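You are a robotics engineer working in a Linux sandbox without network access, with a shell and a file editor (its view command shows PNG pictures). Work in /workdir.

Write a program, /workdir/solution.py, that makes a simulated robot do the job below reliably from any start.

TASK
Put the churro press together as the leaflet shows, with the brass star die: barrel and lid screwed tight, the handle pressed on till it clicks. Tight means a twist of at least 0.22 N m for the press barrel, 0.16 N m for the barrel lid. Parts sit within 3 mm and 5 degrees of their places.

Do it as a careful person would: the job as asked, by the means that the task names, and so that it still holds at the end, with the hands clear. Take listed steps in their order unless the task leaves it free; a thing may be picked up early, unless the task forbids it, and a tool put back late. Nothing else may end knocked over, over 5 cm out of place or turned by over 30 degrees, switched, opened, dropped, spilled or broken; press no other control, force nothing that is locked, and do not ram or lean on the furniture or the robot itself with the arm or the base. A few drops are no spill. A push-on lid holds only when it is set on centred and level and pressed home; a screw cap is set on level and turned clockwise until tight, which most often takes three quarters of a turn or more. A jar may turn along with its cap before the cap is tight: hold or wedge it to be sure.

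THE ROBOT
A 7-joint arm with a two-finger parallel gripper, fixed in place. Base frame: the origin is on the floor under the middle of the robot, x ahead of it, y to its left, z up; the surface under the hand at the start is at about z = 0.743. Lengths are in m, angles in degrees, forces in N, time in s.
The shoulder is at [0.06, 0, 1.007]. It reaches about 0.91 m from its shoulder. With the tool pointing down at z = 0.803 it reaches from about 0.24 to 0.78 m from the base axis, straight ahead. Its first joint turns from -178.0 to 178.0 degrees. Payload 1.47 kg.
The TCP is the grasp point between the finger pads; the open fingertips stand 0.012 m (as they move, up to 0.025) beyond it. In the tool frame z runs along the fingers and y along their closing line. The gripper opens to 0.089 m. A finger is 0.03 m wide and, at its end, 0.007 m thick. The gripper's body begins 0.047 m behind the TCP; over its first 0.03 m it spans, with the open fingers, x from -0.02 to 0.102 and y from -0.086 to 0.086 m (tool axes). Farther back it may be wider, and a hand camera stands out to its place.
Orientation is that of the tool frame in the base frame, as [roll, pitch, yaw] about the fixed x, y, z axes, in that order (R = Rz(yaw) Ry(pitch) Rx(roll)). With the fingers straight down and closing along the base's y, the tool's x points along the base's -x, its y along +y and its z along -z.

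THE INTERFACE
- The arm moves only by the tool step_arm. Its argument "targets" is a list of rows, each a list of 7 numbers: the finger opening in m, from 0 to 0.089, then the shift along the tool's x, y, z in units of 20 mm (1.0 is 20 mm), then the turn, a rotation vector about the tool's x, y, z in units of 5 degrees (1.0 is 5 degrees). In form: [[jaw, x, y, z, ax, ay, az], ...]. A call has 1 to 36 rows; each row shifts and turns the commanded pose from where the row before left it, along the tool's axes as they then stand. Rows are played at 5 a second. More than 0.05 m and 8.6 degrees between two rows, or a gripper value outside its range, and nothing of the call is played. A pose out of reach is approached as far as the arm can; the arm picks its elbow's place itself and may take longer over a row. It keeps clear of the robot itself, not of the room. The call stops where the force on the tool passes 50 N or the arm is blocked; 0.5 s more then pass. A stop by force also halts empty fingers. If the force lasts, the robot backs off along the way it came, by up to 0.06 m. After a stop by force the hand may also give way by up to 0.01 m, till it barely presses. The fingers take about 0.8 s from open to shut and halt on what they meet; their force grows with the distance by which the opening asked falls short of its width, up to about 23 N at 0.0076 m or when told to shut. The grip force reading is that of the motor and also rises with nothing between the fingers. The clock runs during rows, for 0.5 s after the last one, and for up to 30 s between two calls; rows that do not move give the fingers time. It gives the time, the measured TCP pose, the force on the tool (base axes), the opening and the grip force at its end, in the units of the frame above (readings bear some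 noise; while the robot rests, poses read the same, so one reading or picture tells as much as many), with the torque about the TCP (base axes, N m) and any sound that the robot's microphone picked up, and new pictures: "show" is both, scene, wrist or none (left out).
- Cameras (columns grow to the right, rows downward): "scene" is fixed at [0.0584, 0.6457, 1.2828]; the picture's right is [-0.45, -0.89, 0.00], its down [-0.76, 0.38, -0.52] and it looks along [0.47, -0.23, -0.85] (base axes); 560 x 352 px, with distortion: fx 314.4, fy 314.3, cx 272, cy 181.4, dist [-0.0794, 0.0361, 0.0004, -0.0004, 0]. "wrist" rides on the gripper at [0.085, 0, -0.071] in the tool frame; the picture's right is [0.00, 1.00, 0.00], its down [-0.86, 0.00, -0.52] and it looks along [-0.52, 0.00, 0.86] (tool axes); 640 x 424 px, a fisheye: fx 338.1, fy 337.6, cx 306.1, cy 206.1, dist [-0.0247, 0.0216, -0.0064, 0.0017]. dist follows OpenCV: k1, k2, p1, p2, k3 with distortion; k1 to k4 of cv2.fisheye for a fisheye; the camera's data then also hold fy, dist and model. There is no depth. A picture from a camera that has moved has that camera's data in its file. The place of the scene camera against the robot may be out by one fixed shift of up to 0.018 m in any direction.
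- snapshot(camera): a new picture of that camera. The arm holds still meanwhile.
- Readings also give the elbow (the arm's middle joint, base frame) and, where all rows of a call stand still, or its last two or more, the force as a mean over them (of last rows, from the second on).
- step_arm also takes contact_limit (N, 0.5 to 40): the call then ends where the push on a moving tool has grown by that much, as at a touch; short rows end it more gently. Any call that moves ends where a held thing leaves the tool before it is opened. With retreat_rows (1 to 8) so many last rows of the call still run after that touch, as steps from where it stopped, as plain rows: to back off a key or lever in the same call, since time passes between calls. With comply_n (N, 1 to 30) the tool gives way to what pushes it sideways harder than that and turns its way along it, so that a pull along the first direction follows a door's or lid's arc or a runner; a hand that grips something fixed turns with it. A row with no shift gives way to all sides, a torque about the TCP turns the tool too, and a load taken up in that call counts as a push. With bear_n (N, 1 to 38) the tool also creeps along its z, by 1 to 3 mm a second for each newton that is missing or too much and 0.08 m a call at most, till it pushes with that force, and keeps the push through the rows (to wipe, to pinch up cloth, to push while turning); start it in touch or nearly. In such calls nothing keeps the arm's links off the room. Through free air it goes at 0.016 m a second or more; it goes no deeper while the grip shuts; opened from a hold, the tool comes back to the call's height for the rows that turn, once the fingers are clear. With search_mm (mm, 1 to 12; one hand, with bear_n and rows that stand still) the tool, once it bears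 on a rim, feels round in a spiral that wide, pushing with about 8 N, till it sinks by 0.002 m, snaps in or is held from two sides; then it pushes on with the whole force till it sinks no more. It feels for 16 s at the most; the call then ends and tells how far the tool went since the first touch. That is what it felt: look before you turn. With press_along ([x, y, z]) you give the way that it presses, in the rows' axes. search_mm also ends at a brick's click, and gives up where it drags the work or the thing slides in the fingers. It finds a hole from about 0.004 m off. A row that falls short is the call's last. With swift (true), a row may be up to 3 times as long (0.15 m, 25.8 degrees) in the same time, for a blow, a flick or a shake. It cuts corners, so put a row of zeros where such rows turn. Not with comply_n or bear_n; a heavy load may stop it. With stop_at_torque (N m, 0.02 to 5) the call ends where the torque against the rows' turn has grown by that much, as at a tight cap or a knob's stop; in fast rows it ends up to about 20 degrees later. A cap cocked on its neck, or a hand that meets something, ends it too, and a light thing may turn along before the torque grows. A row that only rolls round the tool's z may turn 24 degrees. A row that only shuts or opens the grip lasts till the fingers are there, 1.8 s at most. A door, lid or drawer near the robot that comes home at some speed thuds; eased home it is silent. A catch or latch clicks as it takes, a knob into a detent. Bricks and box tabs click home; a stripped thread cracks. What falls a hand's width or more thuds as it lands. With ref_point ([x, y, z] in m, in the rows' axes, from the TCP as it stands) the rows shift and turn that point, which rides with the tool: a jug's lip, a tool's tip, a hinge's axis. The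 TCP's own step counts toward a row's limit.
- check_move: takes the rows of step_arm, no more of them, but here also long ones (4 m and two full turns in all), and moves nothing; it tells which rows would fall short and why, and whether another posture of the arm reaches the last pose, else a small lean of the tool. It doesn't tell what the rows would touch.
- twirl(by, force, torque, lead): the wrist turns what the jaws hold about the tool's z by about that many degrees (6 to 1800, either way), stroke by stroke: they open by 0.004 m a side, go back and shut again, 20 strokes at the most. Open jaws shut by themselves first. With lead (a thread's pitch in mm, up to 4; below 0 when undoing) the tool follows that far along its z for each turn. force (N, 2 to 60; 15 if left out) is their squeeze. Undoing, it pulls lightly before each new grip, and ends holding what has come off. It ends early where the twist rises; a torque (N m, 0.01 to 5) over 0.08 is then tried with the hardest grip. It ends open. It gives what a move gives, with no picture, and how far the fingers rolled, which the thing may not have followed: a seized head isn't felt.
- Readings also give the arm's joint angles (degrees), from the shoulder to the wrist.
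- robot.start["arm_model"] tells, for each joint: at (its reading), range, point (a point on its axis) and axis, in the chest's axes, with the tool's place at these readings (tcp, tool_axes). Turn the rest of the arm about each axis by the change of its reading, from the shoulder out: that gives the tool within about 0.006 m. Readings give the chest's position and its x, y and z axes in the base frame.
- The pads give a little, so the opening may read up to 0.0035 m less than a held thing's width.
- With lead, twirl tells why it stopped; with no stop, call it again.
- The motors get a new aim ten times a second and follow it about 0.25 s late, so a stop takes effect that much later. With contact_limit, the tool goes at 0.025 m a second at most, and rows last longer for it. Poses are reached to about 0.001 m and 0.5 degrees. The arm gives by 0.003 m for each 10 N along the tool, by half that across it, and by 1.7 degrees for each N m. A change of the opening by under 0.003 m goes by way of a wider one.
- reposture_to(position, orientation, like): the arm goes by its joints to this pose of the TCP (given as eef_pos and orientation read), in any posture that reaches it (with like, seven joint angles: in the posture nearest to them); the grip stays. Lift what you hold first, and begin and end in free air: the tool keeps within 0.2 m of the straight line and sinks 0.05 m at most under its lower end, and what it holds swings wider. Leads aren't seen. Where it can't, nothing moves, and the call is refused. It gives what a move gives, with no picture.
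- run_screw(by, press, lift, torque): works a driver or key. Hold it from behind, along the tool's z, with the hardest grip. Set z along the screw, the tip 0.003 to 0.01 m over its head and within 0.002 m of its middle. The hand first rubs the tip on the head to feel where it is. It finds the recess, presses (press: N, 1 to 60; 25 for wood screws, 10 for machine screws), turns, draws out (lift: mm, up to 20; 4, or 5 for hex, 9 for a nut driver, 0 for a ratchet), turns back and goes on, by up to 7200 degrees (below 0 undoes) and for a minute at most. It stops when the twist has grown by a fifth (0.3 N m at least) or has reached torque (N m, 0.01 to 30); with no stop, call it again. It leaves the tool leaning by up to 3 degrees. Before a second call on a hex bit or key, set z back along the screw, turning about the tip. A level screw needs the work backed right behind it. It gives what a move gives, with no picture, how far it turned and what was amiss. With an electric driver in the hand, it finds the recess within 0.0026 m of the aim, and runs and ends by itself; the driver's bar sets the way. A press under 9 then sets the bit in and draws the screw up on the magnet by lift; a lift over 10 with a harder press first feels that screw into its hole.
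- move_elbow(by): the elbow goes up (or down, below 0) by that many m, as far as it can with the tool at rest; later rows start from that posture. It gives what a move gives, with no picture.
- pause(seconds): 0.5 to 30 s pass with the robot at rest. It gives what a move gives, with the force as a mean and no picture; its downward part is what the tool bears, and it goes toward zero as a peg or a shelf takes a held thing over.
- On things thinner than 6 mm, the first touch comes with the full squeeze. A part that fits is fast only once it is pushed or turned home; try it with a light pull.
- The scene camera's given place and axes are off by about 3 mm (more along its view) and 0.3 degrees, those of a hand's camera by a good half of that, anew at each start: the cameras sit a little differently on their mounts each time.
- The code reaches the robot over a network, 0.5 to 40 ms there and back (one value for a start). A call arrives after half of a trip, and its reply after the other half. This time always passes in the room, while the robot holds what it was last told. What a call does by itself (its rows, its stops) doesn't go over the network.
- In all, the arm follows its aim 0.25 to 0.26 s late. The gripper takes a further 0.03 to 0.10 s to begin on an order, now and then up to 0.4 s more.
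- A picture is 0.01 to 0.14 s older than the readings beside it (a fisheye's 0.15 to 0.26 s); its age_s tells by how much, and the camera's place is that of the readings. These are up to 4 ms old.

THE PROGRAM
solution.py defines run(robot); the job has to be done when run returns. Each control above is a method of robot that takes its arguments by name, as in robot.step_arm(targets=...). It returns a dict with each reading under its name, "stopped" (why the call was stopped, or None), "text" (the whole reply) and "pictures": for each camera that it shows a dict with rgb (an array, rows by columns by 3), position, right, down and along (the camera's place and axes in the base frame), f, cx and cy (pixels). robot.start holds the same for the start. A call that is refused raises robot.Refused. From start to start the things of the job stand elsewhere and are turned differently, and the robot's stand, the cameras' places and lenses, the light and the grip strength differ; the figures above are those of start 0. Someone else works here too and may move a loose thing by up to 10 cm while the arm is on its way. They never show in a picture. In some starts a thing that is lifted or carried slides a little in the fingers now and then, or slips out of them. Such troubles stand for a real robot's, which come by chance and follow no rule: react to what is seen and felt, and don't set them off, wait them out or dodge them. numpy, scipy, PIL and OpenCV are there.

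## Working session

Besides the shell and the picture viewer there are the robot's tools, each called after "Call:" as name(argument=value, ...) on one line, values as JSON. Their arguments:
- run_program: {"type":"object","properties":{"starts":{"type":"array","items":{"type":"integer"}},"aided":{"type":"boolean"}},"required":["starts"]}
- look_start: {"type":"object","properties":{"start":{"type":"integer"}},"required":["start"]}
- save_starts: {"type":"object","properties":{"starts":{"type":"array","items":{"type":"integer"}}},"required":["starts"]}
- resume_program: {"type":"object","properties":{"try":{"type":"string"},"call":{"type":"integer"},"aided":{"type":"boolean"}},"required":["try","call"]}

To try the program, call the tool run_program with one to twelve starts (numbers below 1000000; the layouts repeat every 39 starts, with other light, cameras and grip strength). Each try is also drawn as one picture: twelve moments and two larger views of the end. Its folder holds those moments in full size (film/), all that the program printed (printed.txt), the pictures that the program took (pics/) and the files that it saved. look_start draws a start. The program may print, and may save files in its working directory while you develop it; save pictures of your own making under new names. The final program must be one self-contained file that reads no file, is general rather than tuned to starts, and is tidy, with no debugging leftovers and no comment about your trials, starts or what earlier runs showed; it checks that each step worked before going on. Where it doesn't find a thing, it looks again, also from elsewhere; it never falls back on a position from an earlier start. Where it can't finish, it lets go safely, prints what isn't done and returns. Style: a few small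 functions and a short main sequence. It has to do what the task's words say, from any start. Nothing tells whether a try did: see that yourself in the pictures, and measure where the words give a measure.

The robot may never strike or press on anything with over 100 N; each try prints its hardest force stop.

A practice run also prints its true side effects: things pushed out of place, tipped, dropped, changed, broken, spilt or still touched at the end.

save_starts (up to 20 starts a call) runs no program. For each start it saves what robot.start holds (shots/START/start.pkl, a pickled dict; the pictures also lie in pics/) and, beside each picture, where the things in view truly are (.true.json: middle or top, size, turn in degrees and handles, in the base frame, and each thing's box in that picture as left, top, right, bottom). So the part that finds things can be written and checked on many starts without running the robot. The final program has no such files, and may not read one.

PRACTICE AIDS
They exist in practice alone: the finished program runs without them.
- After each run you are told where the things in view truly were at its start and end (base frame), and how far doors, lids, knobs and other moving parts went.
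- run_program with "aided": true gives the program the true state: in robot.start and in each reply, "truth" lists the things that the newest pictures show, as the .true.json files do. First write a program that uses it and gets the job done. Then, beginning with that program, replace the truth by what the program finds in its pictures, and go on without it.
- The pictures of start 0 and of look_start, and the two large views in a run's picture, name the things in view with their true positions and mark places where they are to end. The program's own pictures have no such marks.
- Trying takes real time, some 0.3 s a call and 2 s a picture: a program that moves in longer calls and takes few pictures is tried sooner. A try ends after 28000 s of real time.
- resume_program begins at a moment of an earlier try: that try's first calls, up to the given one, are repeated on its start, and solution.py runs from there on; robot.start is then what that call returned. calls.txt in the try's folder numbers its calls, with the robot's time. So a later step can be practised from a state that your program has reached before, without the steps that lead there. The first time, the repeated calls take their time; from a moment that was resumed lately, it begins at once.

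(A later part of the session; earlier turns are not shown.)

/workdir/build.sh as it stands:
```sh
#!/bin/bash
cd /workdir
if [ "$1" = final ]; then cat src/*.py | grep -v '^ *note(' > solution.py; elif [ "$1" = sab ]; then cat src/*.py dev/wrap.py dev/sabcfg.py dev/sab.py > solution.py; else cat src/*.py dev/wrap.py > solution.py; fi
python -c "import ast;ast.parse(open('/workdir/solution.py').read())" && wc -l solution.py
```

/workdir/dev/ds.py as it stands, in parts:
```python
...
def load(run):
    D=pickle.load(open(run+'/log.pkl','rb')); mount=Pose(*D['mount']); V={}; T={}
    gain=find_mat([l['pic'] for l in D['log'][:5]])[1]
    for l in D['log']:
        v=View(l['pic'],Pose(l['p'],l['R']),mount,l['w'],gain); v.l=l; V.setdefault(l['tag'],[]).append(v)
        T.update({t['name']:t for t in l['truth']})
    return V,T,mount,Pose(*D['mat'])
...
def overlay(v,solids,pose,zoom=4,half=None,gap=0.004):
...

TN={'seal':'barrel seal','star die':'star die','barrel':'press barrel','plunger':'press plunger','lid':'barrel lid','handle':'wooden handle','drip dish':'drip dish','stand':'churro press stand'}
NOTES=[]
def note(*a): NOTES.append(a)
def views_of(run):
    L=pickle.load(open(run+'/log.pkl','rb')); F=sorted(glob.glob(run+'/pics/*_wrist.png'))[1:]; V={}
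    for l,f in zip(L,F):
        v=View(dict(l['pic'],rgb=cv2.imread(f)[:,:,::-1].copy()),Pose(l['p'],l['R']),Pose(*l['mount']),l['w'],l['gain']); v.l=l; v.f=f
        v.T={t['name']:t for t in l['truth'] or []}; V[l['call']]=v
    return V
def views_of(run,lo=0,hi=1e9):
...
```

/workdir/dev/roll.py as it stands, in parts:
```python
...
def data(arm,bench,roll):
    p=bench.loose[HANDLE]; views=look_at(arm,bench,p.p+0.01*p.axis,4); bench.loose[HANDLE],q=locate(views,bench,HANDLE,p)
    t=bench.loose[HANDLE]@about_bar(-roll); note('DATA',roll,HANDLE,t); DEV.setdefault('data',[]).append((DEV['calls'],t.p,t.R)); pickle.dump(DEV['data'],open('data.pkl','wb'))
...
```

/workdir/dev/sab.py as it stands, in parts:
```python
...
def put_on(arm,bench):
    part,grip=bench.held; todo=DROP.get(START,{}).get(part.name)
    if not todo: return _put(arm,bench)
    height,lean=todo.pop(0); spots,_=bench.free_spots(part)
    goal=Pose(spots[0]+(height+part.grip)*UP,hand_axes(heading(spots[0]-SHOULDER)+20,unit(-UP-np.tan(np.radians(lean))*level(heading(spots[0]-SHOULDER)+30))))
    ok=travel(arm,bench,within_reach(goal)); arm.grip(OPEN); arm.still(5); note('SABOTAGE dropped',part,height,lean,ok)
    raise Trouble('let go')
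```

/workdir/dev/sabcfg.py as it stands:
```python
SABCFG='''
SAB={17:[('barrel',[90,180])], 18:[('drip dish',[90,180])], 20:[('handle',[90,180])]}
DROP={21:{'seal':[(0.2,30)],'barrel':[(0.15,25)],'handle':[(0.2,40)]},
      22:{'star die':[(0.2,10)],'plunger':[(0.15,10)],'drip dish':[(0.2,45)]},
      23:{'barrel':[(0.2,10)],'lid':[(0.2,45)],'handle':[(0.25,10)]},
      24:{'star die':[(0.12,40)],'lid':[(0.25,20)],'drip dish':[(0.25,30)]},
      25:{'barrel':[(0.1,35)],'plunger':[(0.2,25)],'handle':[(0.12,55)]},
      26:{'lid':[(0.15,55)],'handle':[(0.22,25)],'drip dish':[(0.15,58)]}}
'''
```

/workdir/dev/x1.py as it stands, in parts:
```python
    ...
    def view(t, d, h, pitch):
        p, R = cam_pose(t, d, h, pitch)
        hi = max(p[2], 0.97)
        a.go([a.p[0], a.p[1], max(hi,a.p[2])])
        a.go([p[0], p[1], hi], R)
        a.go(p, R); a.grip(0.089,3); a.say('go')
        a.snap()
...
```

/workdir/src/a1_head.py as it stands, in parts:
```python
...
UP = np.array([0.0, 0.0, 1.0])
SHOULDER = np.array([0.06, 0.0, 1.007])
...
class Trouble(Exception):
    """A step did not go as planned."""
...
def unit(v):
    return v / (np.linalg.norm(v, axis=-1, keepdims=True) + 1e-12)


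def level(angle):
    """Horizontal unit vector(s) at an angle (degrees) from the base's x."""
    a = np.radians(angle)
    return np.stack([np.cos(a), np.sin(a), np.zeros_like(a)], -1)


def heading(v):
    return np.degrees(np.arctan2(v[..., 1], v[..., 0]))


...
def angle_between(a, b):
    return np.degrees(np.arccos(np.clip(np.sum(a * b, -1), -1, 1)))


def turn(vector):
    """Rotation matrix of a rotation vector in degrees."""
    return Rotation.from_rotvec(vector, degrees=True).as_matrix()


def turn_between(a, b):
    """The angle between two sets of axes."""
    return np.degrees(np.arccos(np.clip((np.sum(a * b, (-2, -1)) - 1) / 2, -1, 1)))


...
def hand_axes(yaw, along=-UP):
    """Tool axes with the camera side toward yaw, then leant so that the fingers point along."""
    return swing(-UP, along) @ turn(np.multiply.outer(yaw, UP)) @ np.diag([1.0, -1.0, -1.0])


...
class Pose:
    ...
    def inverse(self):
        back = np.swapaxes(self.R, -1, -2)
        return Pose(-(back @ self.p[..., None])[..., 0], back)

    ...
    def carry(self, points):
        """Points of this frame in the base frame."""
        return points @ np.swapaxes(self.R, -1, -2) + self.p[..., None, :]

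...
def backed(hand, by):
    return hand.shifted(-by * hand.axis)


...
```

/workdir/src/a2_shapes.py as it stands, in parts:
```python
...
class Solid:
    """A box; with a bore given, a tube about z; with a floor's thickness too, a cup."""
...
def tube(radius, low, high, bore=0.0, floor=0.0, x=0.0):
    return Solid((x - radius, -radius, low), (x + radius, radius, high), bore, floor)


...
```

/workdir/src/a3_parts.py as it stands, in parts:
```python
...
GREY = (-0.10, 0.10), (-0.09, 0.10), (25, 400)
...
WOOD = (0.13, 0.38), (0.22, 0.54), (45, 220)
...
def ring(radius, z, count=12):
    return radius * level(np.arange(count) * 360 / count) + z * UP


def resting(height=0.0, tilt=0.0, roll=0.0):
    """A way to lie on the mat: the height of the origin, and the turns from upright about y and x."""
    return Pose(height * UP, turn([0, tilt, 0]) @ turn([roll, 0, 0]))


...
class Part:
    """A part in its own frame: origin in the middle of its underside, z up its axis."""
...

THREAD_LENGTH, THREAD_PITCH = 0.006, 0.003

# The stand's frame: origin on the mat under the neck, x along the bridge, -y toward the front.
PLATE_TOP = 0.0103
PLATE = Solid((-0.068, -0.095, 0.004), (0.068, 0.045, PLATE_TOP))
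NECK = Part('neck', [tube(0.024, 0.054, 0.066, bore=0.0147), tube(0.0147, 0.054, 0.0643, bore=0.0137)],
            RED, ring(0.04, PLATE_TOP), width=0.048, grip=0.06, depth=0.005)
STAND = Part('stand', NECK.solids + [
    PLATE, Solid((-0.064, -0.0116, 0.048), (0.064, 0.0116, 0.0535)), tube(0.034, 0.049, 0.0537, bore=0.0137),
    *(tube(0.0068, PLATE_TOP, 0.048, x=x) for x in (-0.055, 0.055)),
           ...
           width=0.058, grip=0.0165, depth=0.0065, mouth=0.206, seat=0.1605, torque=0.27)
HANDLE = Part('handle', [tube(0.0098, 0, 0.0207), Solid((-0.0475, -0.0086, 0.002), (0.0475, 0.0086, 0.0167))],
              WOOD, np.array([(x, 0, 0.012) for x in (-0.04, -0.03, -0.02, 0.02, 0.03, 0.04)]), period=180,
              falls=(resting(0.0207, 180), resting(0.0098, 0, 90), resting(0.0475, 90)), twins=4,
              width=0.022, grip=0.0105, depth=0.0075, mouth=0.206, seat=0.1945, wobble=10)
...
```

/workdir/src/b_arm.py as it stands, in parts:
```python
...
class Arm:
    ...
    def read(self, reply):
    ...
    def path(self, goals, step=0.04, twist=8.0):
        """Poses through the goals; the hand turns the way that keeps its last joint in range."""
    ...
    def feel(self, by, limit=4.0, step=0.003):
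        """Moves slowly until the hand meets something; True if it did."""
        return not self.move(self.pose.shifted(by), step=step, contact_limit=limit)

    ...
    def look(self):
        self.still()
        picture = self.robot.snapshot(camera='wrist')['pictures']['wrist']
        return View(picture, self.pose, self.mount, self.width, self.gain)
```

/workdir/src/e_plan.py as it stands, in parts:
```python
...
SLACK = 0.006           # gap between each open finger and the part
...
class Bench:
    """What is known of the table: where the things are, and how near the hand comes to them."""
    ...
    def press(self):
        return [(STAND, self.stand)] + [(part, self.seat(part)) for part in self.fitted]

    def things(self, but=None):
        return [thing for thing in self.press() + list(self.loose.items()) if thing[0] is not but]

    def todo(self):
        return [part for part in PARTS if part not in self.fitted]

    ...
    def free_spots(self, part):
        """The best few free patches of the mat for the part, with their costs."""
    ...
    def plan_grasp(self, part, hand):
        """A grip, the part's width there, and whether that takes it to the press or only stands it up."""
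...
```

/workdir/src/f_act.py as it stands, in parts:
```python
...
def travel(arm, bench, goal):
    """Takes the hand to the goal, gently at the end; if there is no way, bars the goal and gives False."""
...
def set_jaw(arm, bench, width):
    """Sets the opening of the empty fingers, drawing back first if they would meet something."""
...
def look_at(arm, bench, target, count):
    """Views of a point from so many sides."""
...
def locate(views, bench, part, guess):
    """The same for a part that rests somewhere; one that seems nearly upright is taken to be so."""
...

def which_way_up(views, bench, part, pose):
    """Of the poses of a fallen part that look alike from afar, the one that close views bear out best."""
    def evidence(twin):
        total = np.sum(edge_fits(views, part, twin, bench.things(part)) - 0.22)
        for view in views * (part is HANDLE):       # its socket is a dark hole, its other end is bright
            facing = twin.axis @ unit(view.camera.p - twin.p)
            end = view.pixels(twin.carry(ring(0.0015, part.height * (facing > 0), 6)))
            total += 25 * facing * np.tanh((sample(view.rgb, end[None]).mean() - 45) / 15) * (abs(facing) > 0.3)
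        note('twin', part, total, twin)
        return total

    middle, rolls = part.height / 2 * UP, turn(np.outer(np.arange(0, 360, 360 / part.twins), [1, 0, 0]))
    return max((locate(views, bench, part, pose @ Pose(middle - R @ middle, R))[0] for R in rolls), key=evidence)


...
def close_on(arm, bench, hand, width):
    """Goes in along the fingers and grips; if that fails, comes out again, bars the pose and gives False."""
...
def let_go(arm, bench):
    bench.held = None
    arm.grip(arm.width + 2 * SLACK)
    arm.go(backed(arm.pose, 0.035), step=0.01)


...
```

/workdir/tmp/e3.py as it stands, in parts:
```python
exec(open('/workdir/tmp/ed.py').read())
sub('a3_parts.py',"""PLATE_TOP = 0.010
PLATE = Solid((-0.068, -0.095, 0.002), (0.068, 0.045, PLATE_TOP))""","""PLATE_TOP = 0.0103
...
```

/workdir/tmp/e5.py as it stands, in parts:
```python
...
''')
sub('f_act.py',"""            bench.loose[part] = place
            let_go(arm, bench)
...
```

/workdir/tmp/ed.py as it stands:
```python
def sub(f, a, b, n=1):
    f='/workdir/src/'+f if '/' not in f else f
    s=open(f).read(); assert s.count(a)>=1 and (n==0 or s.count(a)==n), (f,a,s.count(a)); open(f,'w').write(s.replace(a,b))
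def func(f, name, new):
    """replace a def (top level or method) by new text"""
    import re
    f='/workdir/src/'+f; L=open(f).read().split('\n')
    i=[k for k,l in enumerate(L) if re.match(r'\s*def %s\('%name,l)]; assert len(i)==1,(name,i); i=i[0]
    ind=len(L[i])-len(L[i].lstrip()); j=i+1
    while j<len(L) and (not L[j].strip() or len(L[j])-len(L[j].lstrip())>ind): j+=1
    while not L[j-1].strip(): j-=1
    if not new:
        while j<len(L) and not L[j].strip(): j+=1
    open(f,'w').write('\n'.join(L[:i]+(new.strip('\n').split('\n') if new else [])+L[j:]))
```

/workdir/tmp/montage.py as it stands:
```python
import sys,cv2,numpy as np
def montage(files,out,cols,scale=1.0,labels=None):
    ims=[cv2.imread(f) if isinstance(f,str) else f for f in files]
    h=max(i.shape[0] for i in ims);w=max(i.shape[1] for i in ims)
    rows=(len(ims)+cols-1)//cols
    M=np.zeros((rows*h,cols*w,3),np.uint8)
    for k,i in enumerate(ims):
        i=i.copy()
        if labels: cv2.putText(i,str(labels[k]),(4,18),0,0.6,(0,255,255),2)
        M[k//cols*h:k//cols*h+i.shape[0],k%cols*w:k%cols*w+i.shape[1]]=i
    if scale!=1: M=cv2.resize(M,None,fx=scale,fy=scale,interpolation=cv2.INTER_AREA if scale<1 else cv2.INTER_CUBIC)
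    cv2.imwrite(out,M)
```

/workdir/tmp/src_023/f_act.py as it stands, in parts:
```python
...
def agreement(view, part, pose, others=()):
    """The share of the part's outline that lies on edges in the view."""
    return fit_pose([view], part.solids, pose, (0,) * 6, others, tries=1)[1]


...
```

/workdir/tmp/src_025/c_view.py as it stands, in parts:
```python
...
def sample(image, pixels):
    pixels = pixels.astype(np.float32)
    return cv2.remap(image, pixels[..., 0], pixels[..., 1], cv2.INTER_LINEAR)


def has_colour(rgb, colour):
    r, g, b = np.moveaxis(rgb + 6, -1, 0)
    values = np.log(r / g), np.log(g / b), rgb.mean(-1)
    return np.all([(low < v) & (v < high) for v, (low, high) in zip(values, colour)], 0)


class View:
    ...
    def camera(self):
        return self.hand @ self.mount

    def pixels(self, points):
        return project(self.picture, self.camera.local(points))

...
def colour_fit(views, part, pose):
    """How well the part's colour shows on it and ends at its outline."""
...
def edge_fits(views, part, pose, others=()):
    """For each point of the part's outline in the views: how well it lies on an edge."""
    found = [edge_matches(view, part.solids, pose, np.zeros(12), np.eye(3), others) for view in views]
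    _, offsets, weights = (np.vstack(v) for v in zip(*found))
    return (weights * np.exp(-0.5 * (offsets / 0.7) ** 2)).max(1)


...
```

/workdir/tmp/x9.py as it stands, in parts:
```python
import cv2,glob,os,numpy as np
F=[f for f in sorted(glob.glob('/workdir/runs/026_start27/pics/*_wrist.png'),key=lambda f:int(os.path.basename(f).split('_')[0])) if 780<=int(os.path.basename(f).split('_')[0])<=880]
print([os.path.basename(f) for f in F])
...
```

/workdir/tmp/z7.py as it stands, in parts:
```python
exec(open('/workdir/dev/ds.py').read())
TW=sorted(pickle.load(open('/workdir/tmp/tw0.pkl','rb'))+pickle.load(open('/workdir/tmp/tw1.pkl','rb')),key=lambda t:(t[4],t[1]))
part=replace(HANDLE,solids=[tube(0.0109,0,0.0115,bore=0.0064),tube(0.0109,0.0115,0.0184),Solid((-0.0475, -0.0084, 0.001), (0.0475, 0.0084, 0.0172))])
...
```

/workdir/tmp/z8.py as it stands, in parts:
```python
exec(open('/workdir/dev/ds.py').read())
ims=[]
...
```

View /workdir/tmp/a.png

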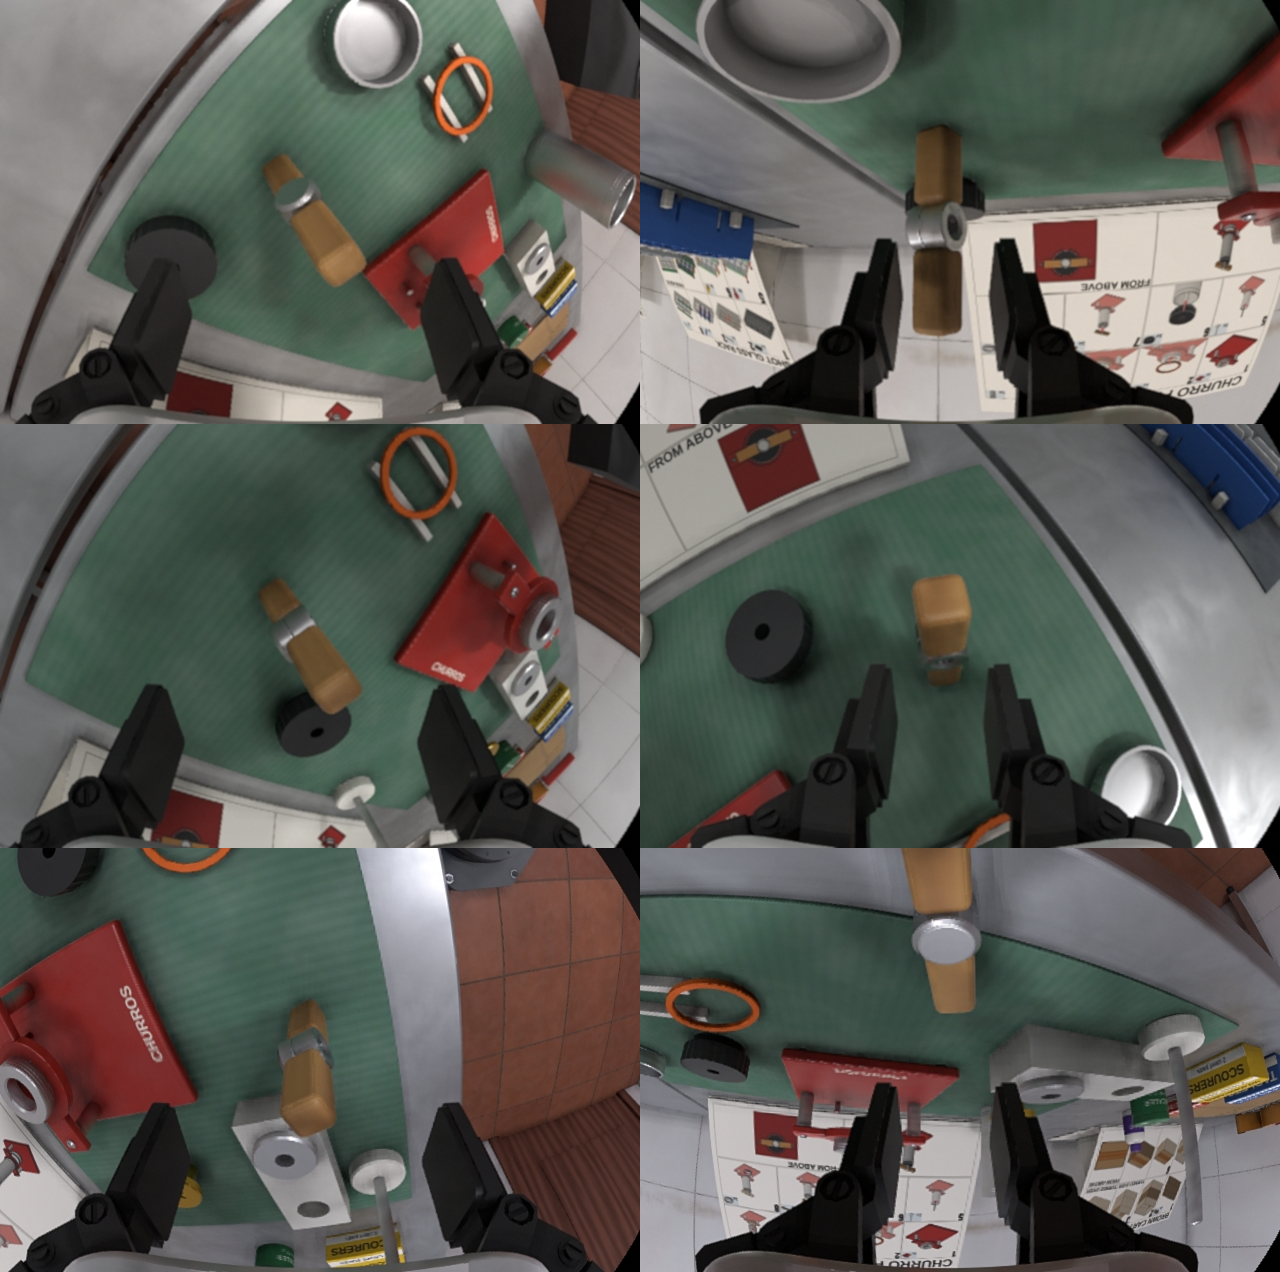

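```bash
cd /workdir && cp -r src tmp/src_028 && cat > tmp/e1.py <<'E'
import sys; sys.path.insert(0,'/workdir/tmp')
from ed import *
sub('a3_parts.py','''HANDLE = Part('handle', [tube(0.0098, 0, 0.0207), Solid((-0.0475, -0.0086, 0.002), (0.0475, 0.0086, 0.0167))],
              WOOD,''','''HANDLE = Part('handle', [tube(0.0109, 0, 0.0115, bore=0.0064), tube(0.0109, 0.0115, 0.0184),
                         Solid((-0.0475, -0.0084, 0.001), (0.0475, 0.0084, 0.0172))],
              WOOD,''')
sub('a3_parts.py','falls=(resting(0.0207, 180), resting(0.0098, 0, 90), resting(0.0475, 90)), twins=4,','falls=(resting(HUB_TOP, 180), resting(0.0109, 0, 90), resting(0.0475, 90)), twins=4,')
sub('a3_parts.py','''THREAD_LENGTH, THREAD_PITCH = 0.006, 0.003
''','''THREAD_LENGTH, THREAD_PITCH = 0.006, 0.003

# The bare steel of the handle's hub, as points and their normals: its flanks, its socket's rim and its cap.
HUB_TOP = 0.0207
HUB_FLANKS = level(np.add.outer([50, 230], np.arange(0, 81, 16)).ravel())
HUB_POINTS = np.vstack([*(0.0109 * HUB_FLANKS + z * UP for z in np.linspace(0.002, 0.017, 6)),
                        ring(0.0087, 0, 24), ring(0.007, HUB_TOP, 18), ring(0.003, HUB_TOP, 11)])
HUB_NORMALS = np.vstack([*[HUB_FLANKS] * 6, *[-UP] * 24, *[UP] * 29])
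''')
func('f_act.py','which_way_up','''
def hub_fit(view, pose):
    """How well the handle's hub shows as it should: grey where its steel mirrors the room and not the mat,
    and with a dark hole at the socket's end alone."""
    def colours(points):
        return sample(view.rgb, view.pixels(pose.carry(points))[None])[0]

    sight, normals = unit(view.camera.p - pose.p - 0.01 * pose.axis), HUB_NORMALS @ pose.R.T
    facing, socket_facing = (normals @ sight).clip(0), -pose.axis @ sight
    grey = np.where(has_colour(colours(HUB_POINTS), GREY), facing, -facing)[2 * facing * normals[:, 2] > sight[2] + 0.1]
    middle, rim = (np.median(colours(ring(radius, HUB_TOP * (socket_facing < 0)))) + 1 for radius in (0.002, 0.008))
    hole = np.clip(np.log(rim / middle) / 0.4 - 0.25, 0, 1)
    return grey.sum() + 40 * socket_facing * (hole - 0.2 * (socket_facing > 0))


def which_way_up(views, bench, part, pose):
    """Of the poses of a fallen part that look alike from afar, the one that close views bear out best."""
    def evidence(twin):
        total = np.sum(edge_fits(views, part, twin, bench.things(part)) - 0.22)
        total += sum(hub_fit(view, twin) for view in views if part is HANDLE)
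        note('twin', part, total, twin)
        return total

    middle, rolls = part.height / 2 * UP, turn(np.outer(np.arange(0, 360, 360 / part.twins), [1, 0, 0]))
    return max((locate(views, bench, part, pose @ Pose(middle - R @ middle, R))[0] for R in rolls), key=evidence)
''')
E
python tmp/e1.py; cat > tmp/z9.py <<'E'
exec(open('/workdir/dev/ds.py').read())
TW=sorted(pickle.load(open('/workdir/tmp/tw0.pkl','rb'))+pickle.load(open('/workdir/tmp/tw1.pkl','rb')),key=lambda t:(t[4],t[1]))
for name,kind,run,c,n,tw in TW:
    vs=list(views_of(run,c[0],c[-1]).values())[:n]; row=[]
    for p,R,q,a in tw:
        pose=Pose(p,R); row.append(np.sum(edge_fits(vs,HANDLE,pose)-0.22)+sum(hub_fit(v,pose) for v in vs))
    print(name[-7:],kind.ljust(4),n,np.round(row),'margin %.0f'%(row[0]-max(row[1:])))
b=Bench(); b.stand=Pose(np.array([5,5,0.]),np.eye(3))
for c in (727,755,893,1025,1080):
    vs=list(views_of('026_start27',c-20,c).values())[-2:]; T=vs[-1].T['wooden handle']; NOTES.clear()
    w=which_way_up(vs,b,HANDLE,Pose(np.array(T['centre'])-0.0092*UP,turn(T['yaw']*UP)))
    print(c,[round(n[2]) for n in NOTES],angle_between(w.axis,UP).round())
E
python tmp/z9.py
```

```text
_start0 down 2 [216.  96.  74.  94.] margin 120
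_start0 end  2 [65. 33. 56. 35.] margin 9
_start0 end  2 [41. 30. 38. 27.] margin 3
_start0 end  2 [42. 46. 39. 50.] margin -8
start10 end  2 [72. 34. 56. 32.] margin 16
start10 end  2 [47. 36. 53. 37.] margin -6
start28 end  2 [68. 40. 56. 39.] margin 12
_start7 end  2 [53. 26. 51. 29.] margin 2
_start1 end  2 [47. 37. 43. 31.] margin 4
_start1 end  2 [52. 31. 54. 29.] margin -2
start19 end  2 [31. 29. 20. 36.] margin -5
start33 end  2 [75. 21. 57. 29.] margin 18
start33 end  2 [54. 31. 53. 39.] margin 1
_start1 side 2 [104.  80.  77.  58.] margin 24
start33 side 2 [108.  85.  83.  72.] margin 24
_start0 side 2 [101.  83.  94.  54.] margin 7
start10 side 2 [ 99. 103.  88.  74.] margin -4
_start0 up   2 [136.  92. 121.  94.] margin 15
start10 up   2 [121. 100.  99.  99.] margin 21
start28 up   2 [149.  97. 118.  98.] margin 31
start33 up   2 [146. 109. 128. 110.] margin 18
_start7 up   2 [141. 101. 121.  97.] margin 19
_start0 up   2 [143. 106. 115. 114.] margin 29
_start1 up   2 [110.  95.  94. 101.] margin 9
start19 up   2 [120. 107. 127. 108.] margin -6
start28 up   2 [153. 113. 143. 116.] margin 11
_start5 up   2 [137.  98. 111. 107.] margin 25
_start0 down 3 [295. 137.  99. 138.] margin 158
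_start0 end  3 [118.  59.  92.  53.] margin 26
_start0 end  3 [64. 23. 56. 17.] margin 9
_start0 end  3 [76. 41. 55. 41.] margin 21
start10 end  3 [64. 36. 58. 36.] margin 6
start10 end  3 [54. 42. 60. 50.] margin -6
start28 end  3 [98. 47. 84. 53.] margin 14
_start7 end  3 [81. 25. 74. 24.] margin 7
_start1 end  3 [67. 45. 58. 38.] margin 8
_start1 end  3 [45. 46. 60. 38.] margin -15
start19 end  3 [77. 43. 54. 51.] margin 23
start33 end  3 [99. 55. 83. 50.] margin 17
start33 end  3 [103.  60.  62.  64.] margin 39
_start1 side 3 [154.  95. 109.  72.] margin 46
start33 side 3 [142.  83. 120.  74.] margin 22
_start0 side 3 [154.  85. 125.  68.] margin 29
start10 side 3 [146. 120. 126.  80.] margin 20
_start0 up   3 [177. 121. 146. 111.] margin 32
start10 up   3 [179. 131. 144. 138.] margin 35
start28 up   3 [165. 109. 135. 102.] margin 30
start33 up   3 [190. 134. 155. 142.] margin 35
_start7 up   3 [175. 107. 145. 104.] margin 29
_start0 up   3 [176. 141. 155. 145.] margin 21
_start1 up   3 [155.  92. 120.  93.] margin 36
start19 up   3 [163. 127. 156. 125.] margin 7
start28 up   3 [187. 153. 172. 146.] margin 15
_start5 up   3 [174. 123. 142. 125.] margin 32Traceback (most recent call last):
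  File "/workdir/tmp/z9.py", line 10, in <module>
    vs=list(views_of('026_start27',c-20,c).values())[-2:]; T=vs[-1].T['wooden handle']; NOTES.clear()
            ~~~~~~~~^^^^^^^^^^^^^^^^^^^^^^
  File "<string>", line 79, in views_of
FileNotFoundError: [Errno 2] No such file or directory: '/workdir/runs/026_start27/log.pkl'
```

```bash
cd /workdir && cat > tmp/z10.py <<'E'
exec(open('/workdir/dev/ds.py').read())
import sys
DS=pickle.load(open('/workdir/tmp/hds.pkl','rb'))
b=Bench(); b.stand=Pose(np.array([5,5,0.]),np.eye(3))
for name,c,run,p,R,kind in (DS[:17]+DS[17::8])[int(sys.argv[1])::2]:
    vs=list(views_of(run,c[0],c[-1]).values()); pose=Pose(p,R); NOTES.clear()
    w=which_way_up(vs,b,HANDLE,pose); row=[n[2] for n in NOTES]
    print(name[-7:],kind.ljust(4),np.round(row),'margin %.0f'%(row[0]-max(row[1:])),[round(angle_between(unit(v.camera.p-p),UP)) for v in vs],round(float(turn_between(w.R,R))))
E
(python tmp/z10.py 0 > tmp/o0 & python tmp/z10.py 1 > tmp/o1; wait); sort -k2,2 tmp/o0 tmp/o1
```

```text
_start0 down [345. 144. 123. 154.] margin 191 [32, 33, 38, 66] 0
_start0 end  [102.  13.  49.  12.] margin 53 [31, 33, 46, 64] 1
_start0 end  [129.  75. 101.  82.] margin 28 [27, 33, 46, 63] 3
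_start0 end  [91. 25. 61. 27.] margin 30 [34, 35, 42, 66] 0
_start1 end  [60. 13. 65. 22.] margin -4 [28, 34, 41, 49] 178
_start1 end  [96. 39. 75. 34.] margin 21 [30, 31, 43, 48] 1
_start7 end  [117.  39.  91.  48.] margin 26 [29, 33, 49, 50] 1
start10 end  [74. 44. 64. 71.] margin 2 [32, 33, 34, 67] 1
start10 end  [85. 42. 85. 47.] margin 1 [28, 38, 34, 60] 2
start19 end  [101.  36.  65.  40.] margin 36 [28, 34, 51, 61] 1
start28 end  [115.  46. 100.  53.] margin 15 [28, 34, 48, 49] 4
start33 end  [135.  67. 113.  62.] margin 22 [33, 28, 43, 57] 3
start33 end  [149.  74. 102.  71.] margin 47 [31, 32, 49, 62] 1
_start0 side [218.  81. 137.  69.] margin 82 [31, 31, 45, 63] 2
_start1 side [191.  99. 144.  76.] margin 47 [32, 32, 37, 52] 2
start10 side [164. 137. 146.  89.] margin 18 [31, 30, 49, 59] 0
start33 side [198.  99. 163. 108.] margin 34 [31, 29, 53, 58] 2
_start0 up   [194. 139. 155. 135.] margin 38 [29, 34, 29, 62] 0
_start1 up   [191. 134. 155. 124.] margin 37 [29, 33, 35, 62] 1
_start5 up   [220. 142. 164. 154.] margin 57 [29, 30, 44, 57] 0
start19 up   [200. 133. 185. 141.] margin 16 [30, 30, 39, 61] 0
start28 up   [221. 143. 188. 152.] margin 34 [29, 30, 44, 57] 0
```

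```bash
cd /workdir && cat > tmp/e2.py <<'E'
import sys; sys.path.insert(0,'/workdir/tmp')
from ed import *
func('f_act.py','fetch','''
def relocate(views, bench, part):
    bench.loose[part], quality = locate(views, bench, part, bench.loose[part])
    note('located', part, quality, bench.loose[part])
    if quality < 0.15:
        raise Trouble(f'the {part.name} is not where it was')


def study(arm, bench, part):
    """Finds a loose part's pose in close views; it takes more of them if the part may lie any way up."""
    pose, unsure = bench.loose[part], part.twins > 1 and part in bench.dropped
    views = look_at(arm, bench, pose.p + pose.axis * part.grip, 4 if unsure else 2)
    relocate(views[:2], bench, part)
    if unsure:
        bench.loose[part] = which_way_up(views, bench, part, bench.loose[part])
    return views


def fetch(arm, bench, part):
    """Looks at the part closely and picks it up; True if that grip will do for the press."""
    if part not in bench.loose:
        raise Trouble(f'the {part.name} is not in sight')
    if any(other.height > 0.1 for other in bench.loose):
        look_at(arm, bench, bench.loose[part].p + 0.11 * UP, 1)
    for _ in range(4):
        views = study(arm, bench, part)
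        grip, width, direct = bench.plan_grasp(part, arm.pose)
        set_jaw(arm, bench, width + 2 * SLACK)
        if travel(arm, bench, backed(bench.loose[part] @ grip, 0.035)):
            relocate(views + [arm.look()], bench, part)
            if close_on(arm, bench, bench.loose[part] @ grip, width):
                bench.held = part, bench.loose[part].inverse() @ arm.pose
                if not arm.feel(0.03 * UP, 15.0, 0.008):
                    return direct
                if arm.holding:
                    bench.barred.append(arm.pose)
                    let_go(arm, bench)
                raise Trouble(f'the {part.name} did not come up with the hand')
    raise Trouble(f'the {part.name} could not be picked up')
''')
E
python tmp/e2.py; cat > tmp/z11.py <<'E'
exec(open('/workdir/dev/ds.py').read())
b=Bench(); b.stand=Pose(np.array([5,5,0.]),np.eye(3))
p,R=pickle.load(open('/workdir/runs/028_start1/data.pkl','rb'))[-1][1:]
vs=list(views_of('028_start1',240,256).values())
pose,q=locate(vs,b,HANDLE,Pose(p,R)); print(q,[agreement([v],HANDLE,pose) for v in vs],colour_fit(vs[-1:],HANDLE,pose),turn_between(pose.R,R))
cv2.imwrite('/workdir/tmp/a.png',np.hstack([overlay(v,HANDLE.solids,pose,zoom=4,half=70,gap=0.002) for v in vs]))
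E
python tmp/z11.py
```

```text
0.2812943007887268 [np.float64(0.34451375224267616), np.float64(0.28342921189712955), np.float64(0.3035787771981446)] 0.6666666666666666 2.787063510527132
```

View /workdir/tmp/a.png

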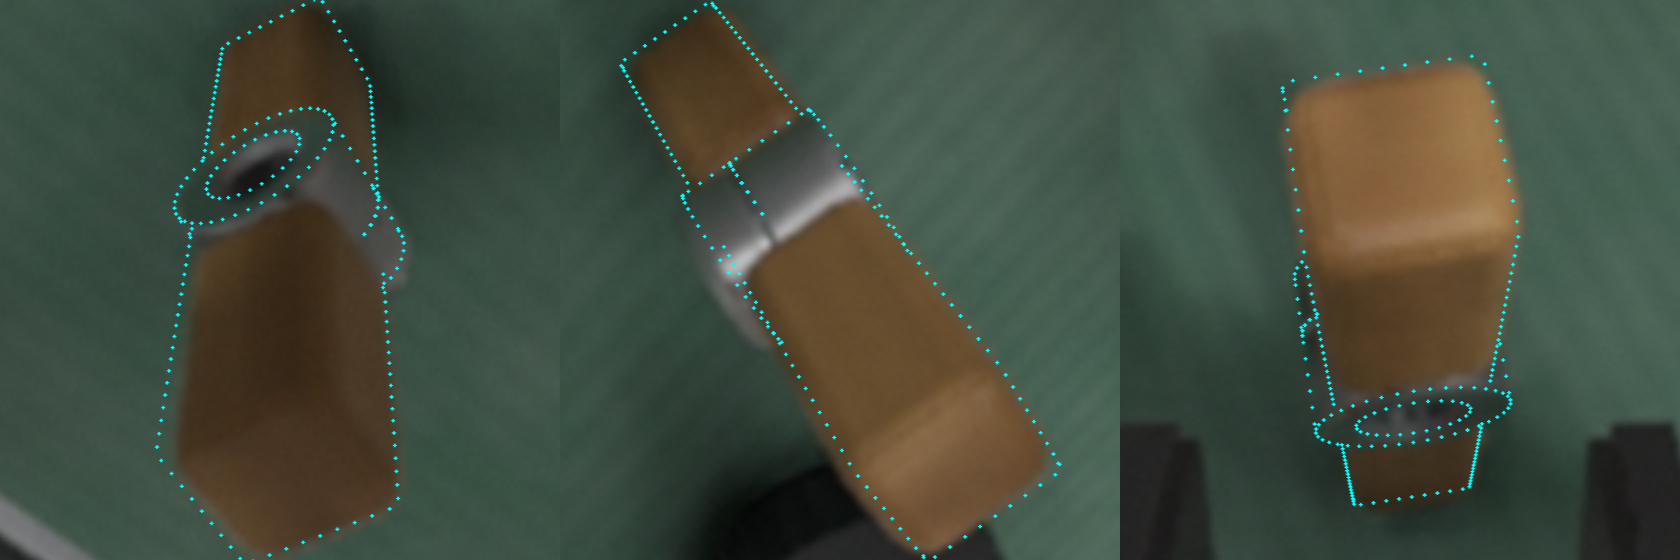

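```bash
cd /workdir && python - <<'E'
s=open('dev/sab.py').read()
s=s.replace("    height,lean=todo.pop(0); spots,_=bench.free_spots(part)\n","    height,lean,*yaw=todo.pop(0); spots,_=bench.free_spots(part); yaw=yaw[0] if yaw else 20\n")
s=s.replace("hand_axes(heading(spots[0]-SHOULDER)+20,","hand_axes(heading(spots[0]-SHOULDER)+yaw,")
open('dev/sab.py','w').write(s)
open('dev/sabcfg.py','w').write("""SABCFG='''
SAB={}
DROP={s:{'handle':[(0.055+0.02*(k%3),66,120 if k%2 else -60)]} for k,s in enumerate([66,40,41,44,45,46,47,51,52])}
'''
""")
E
./build.sh sab
```

```text
1701 solution.py
```

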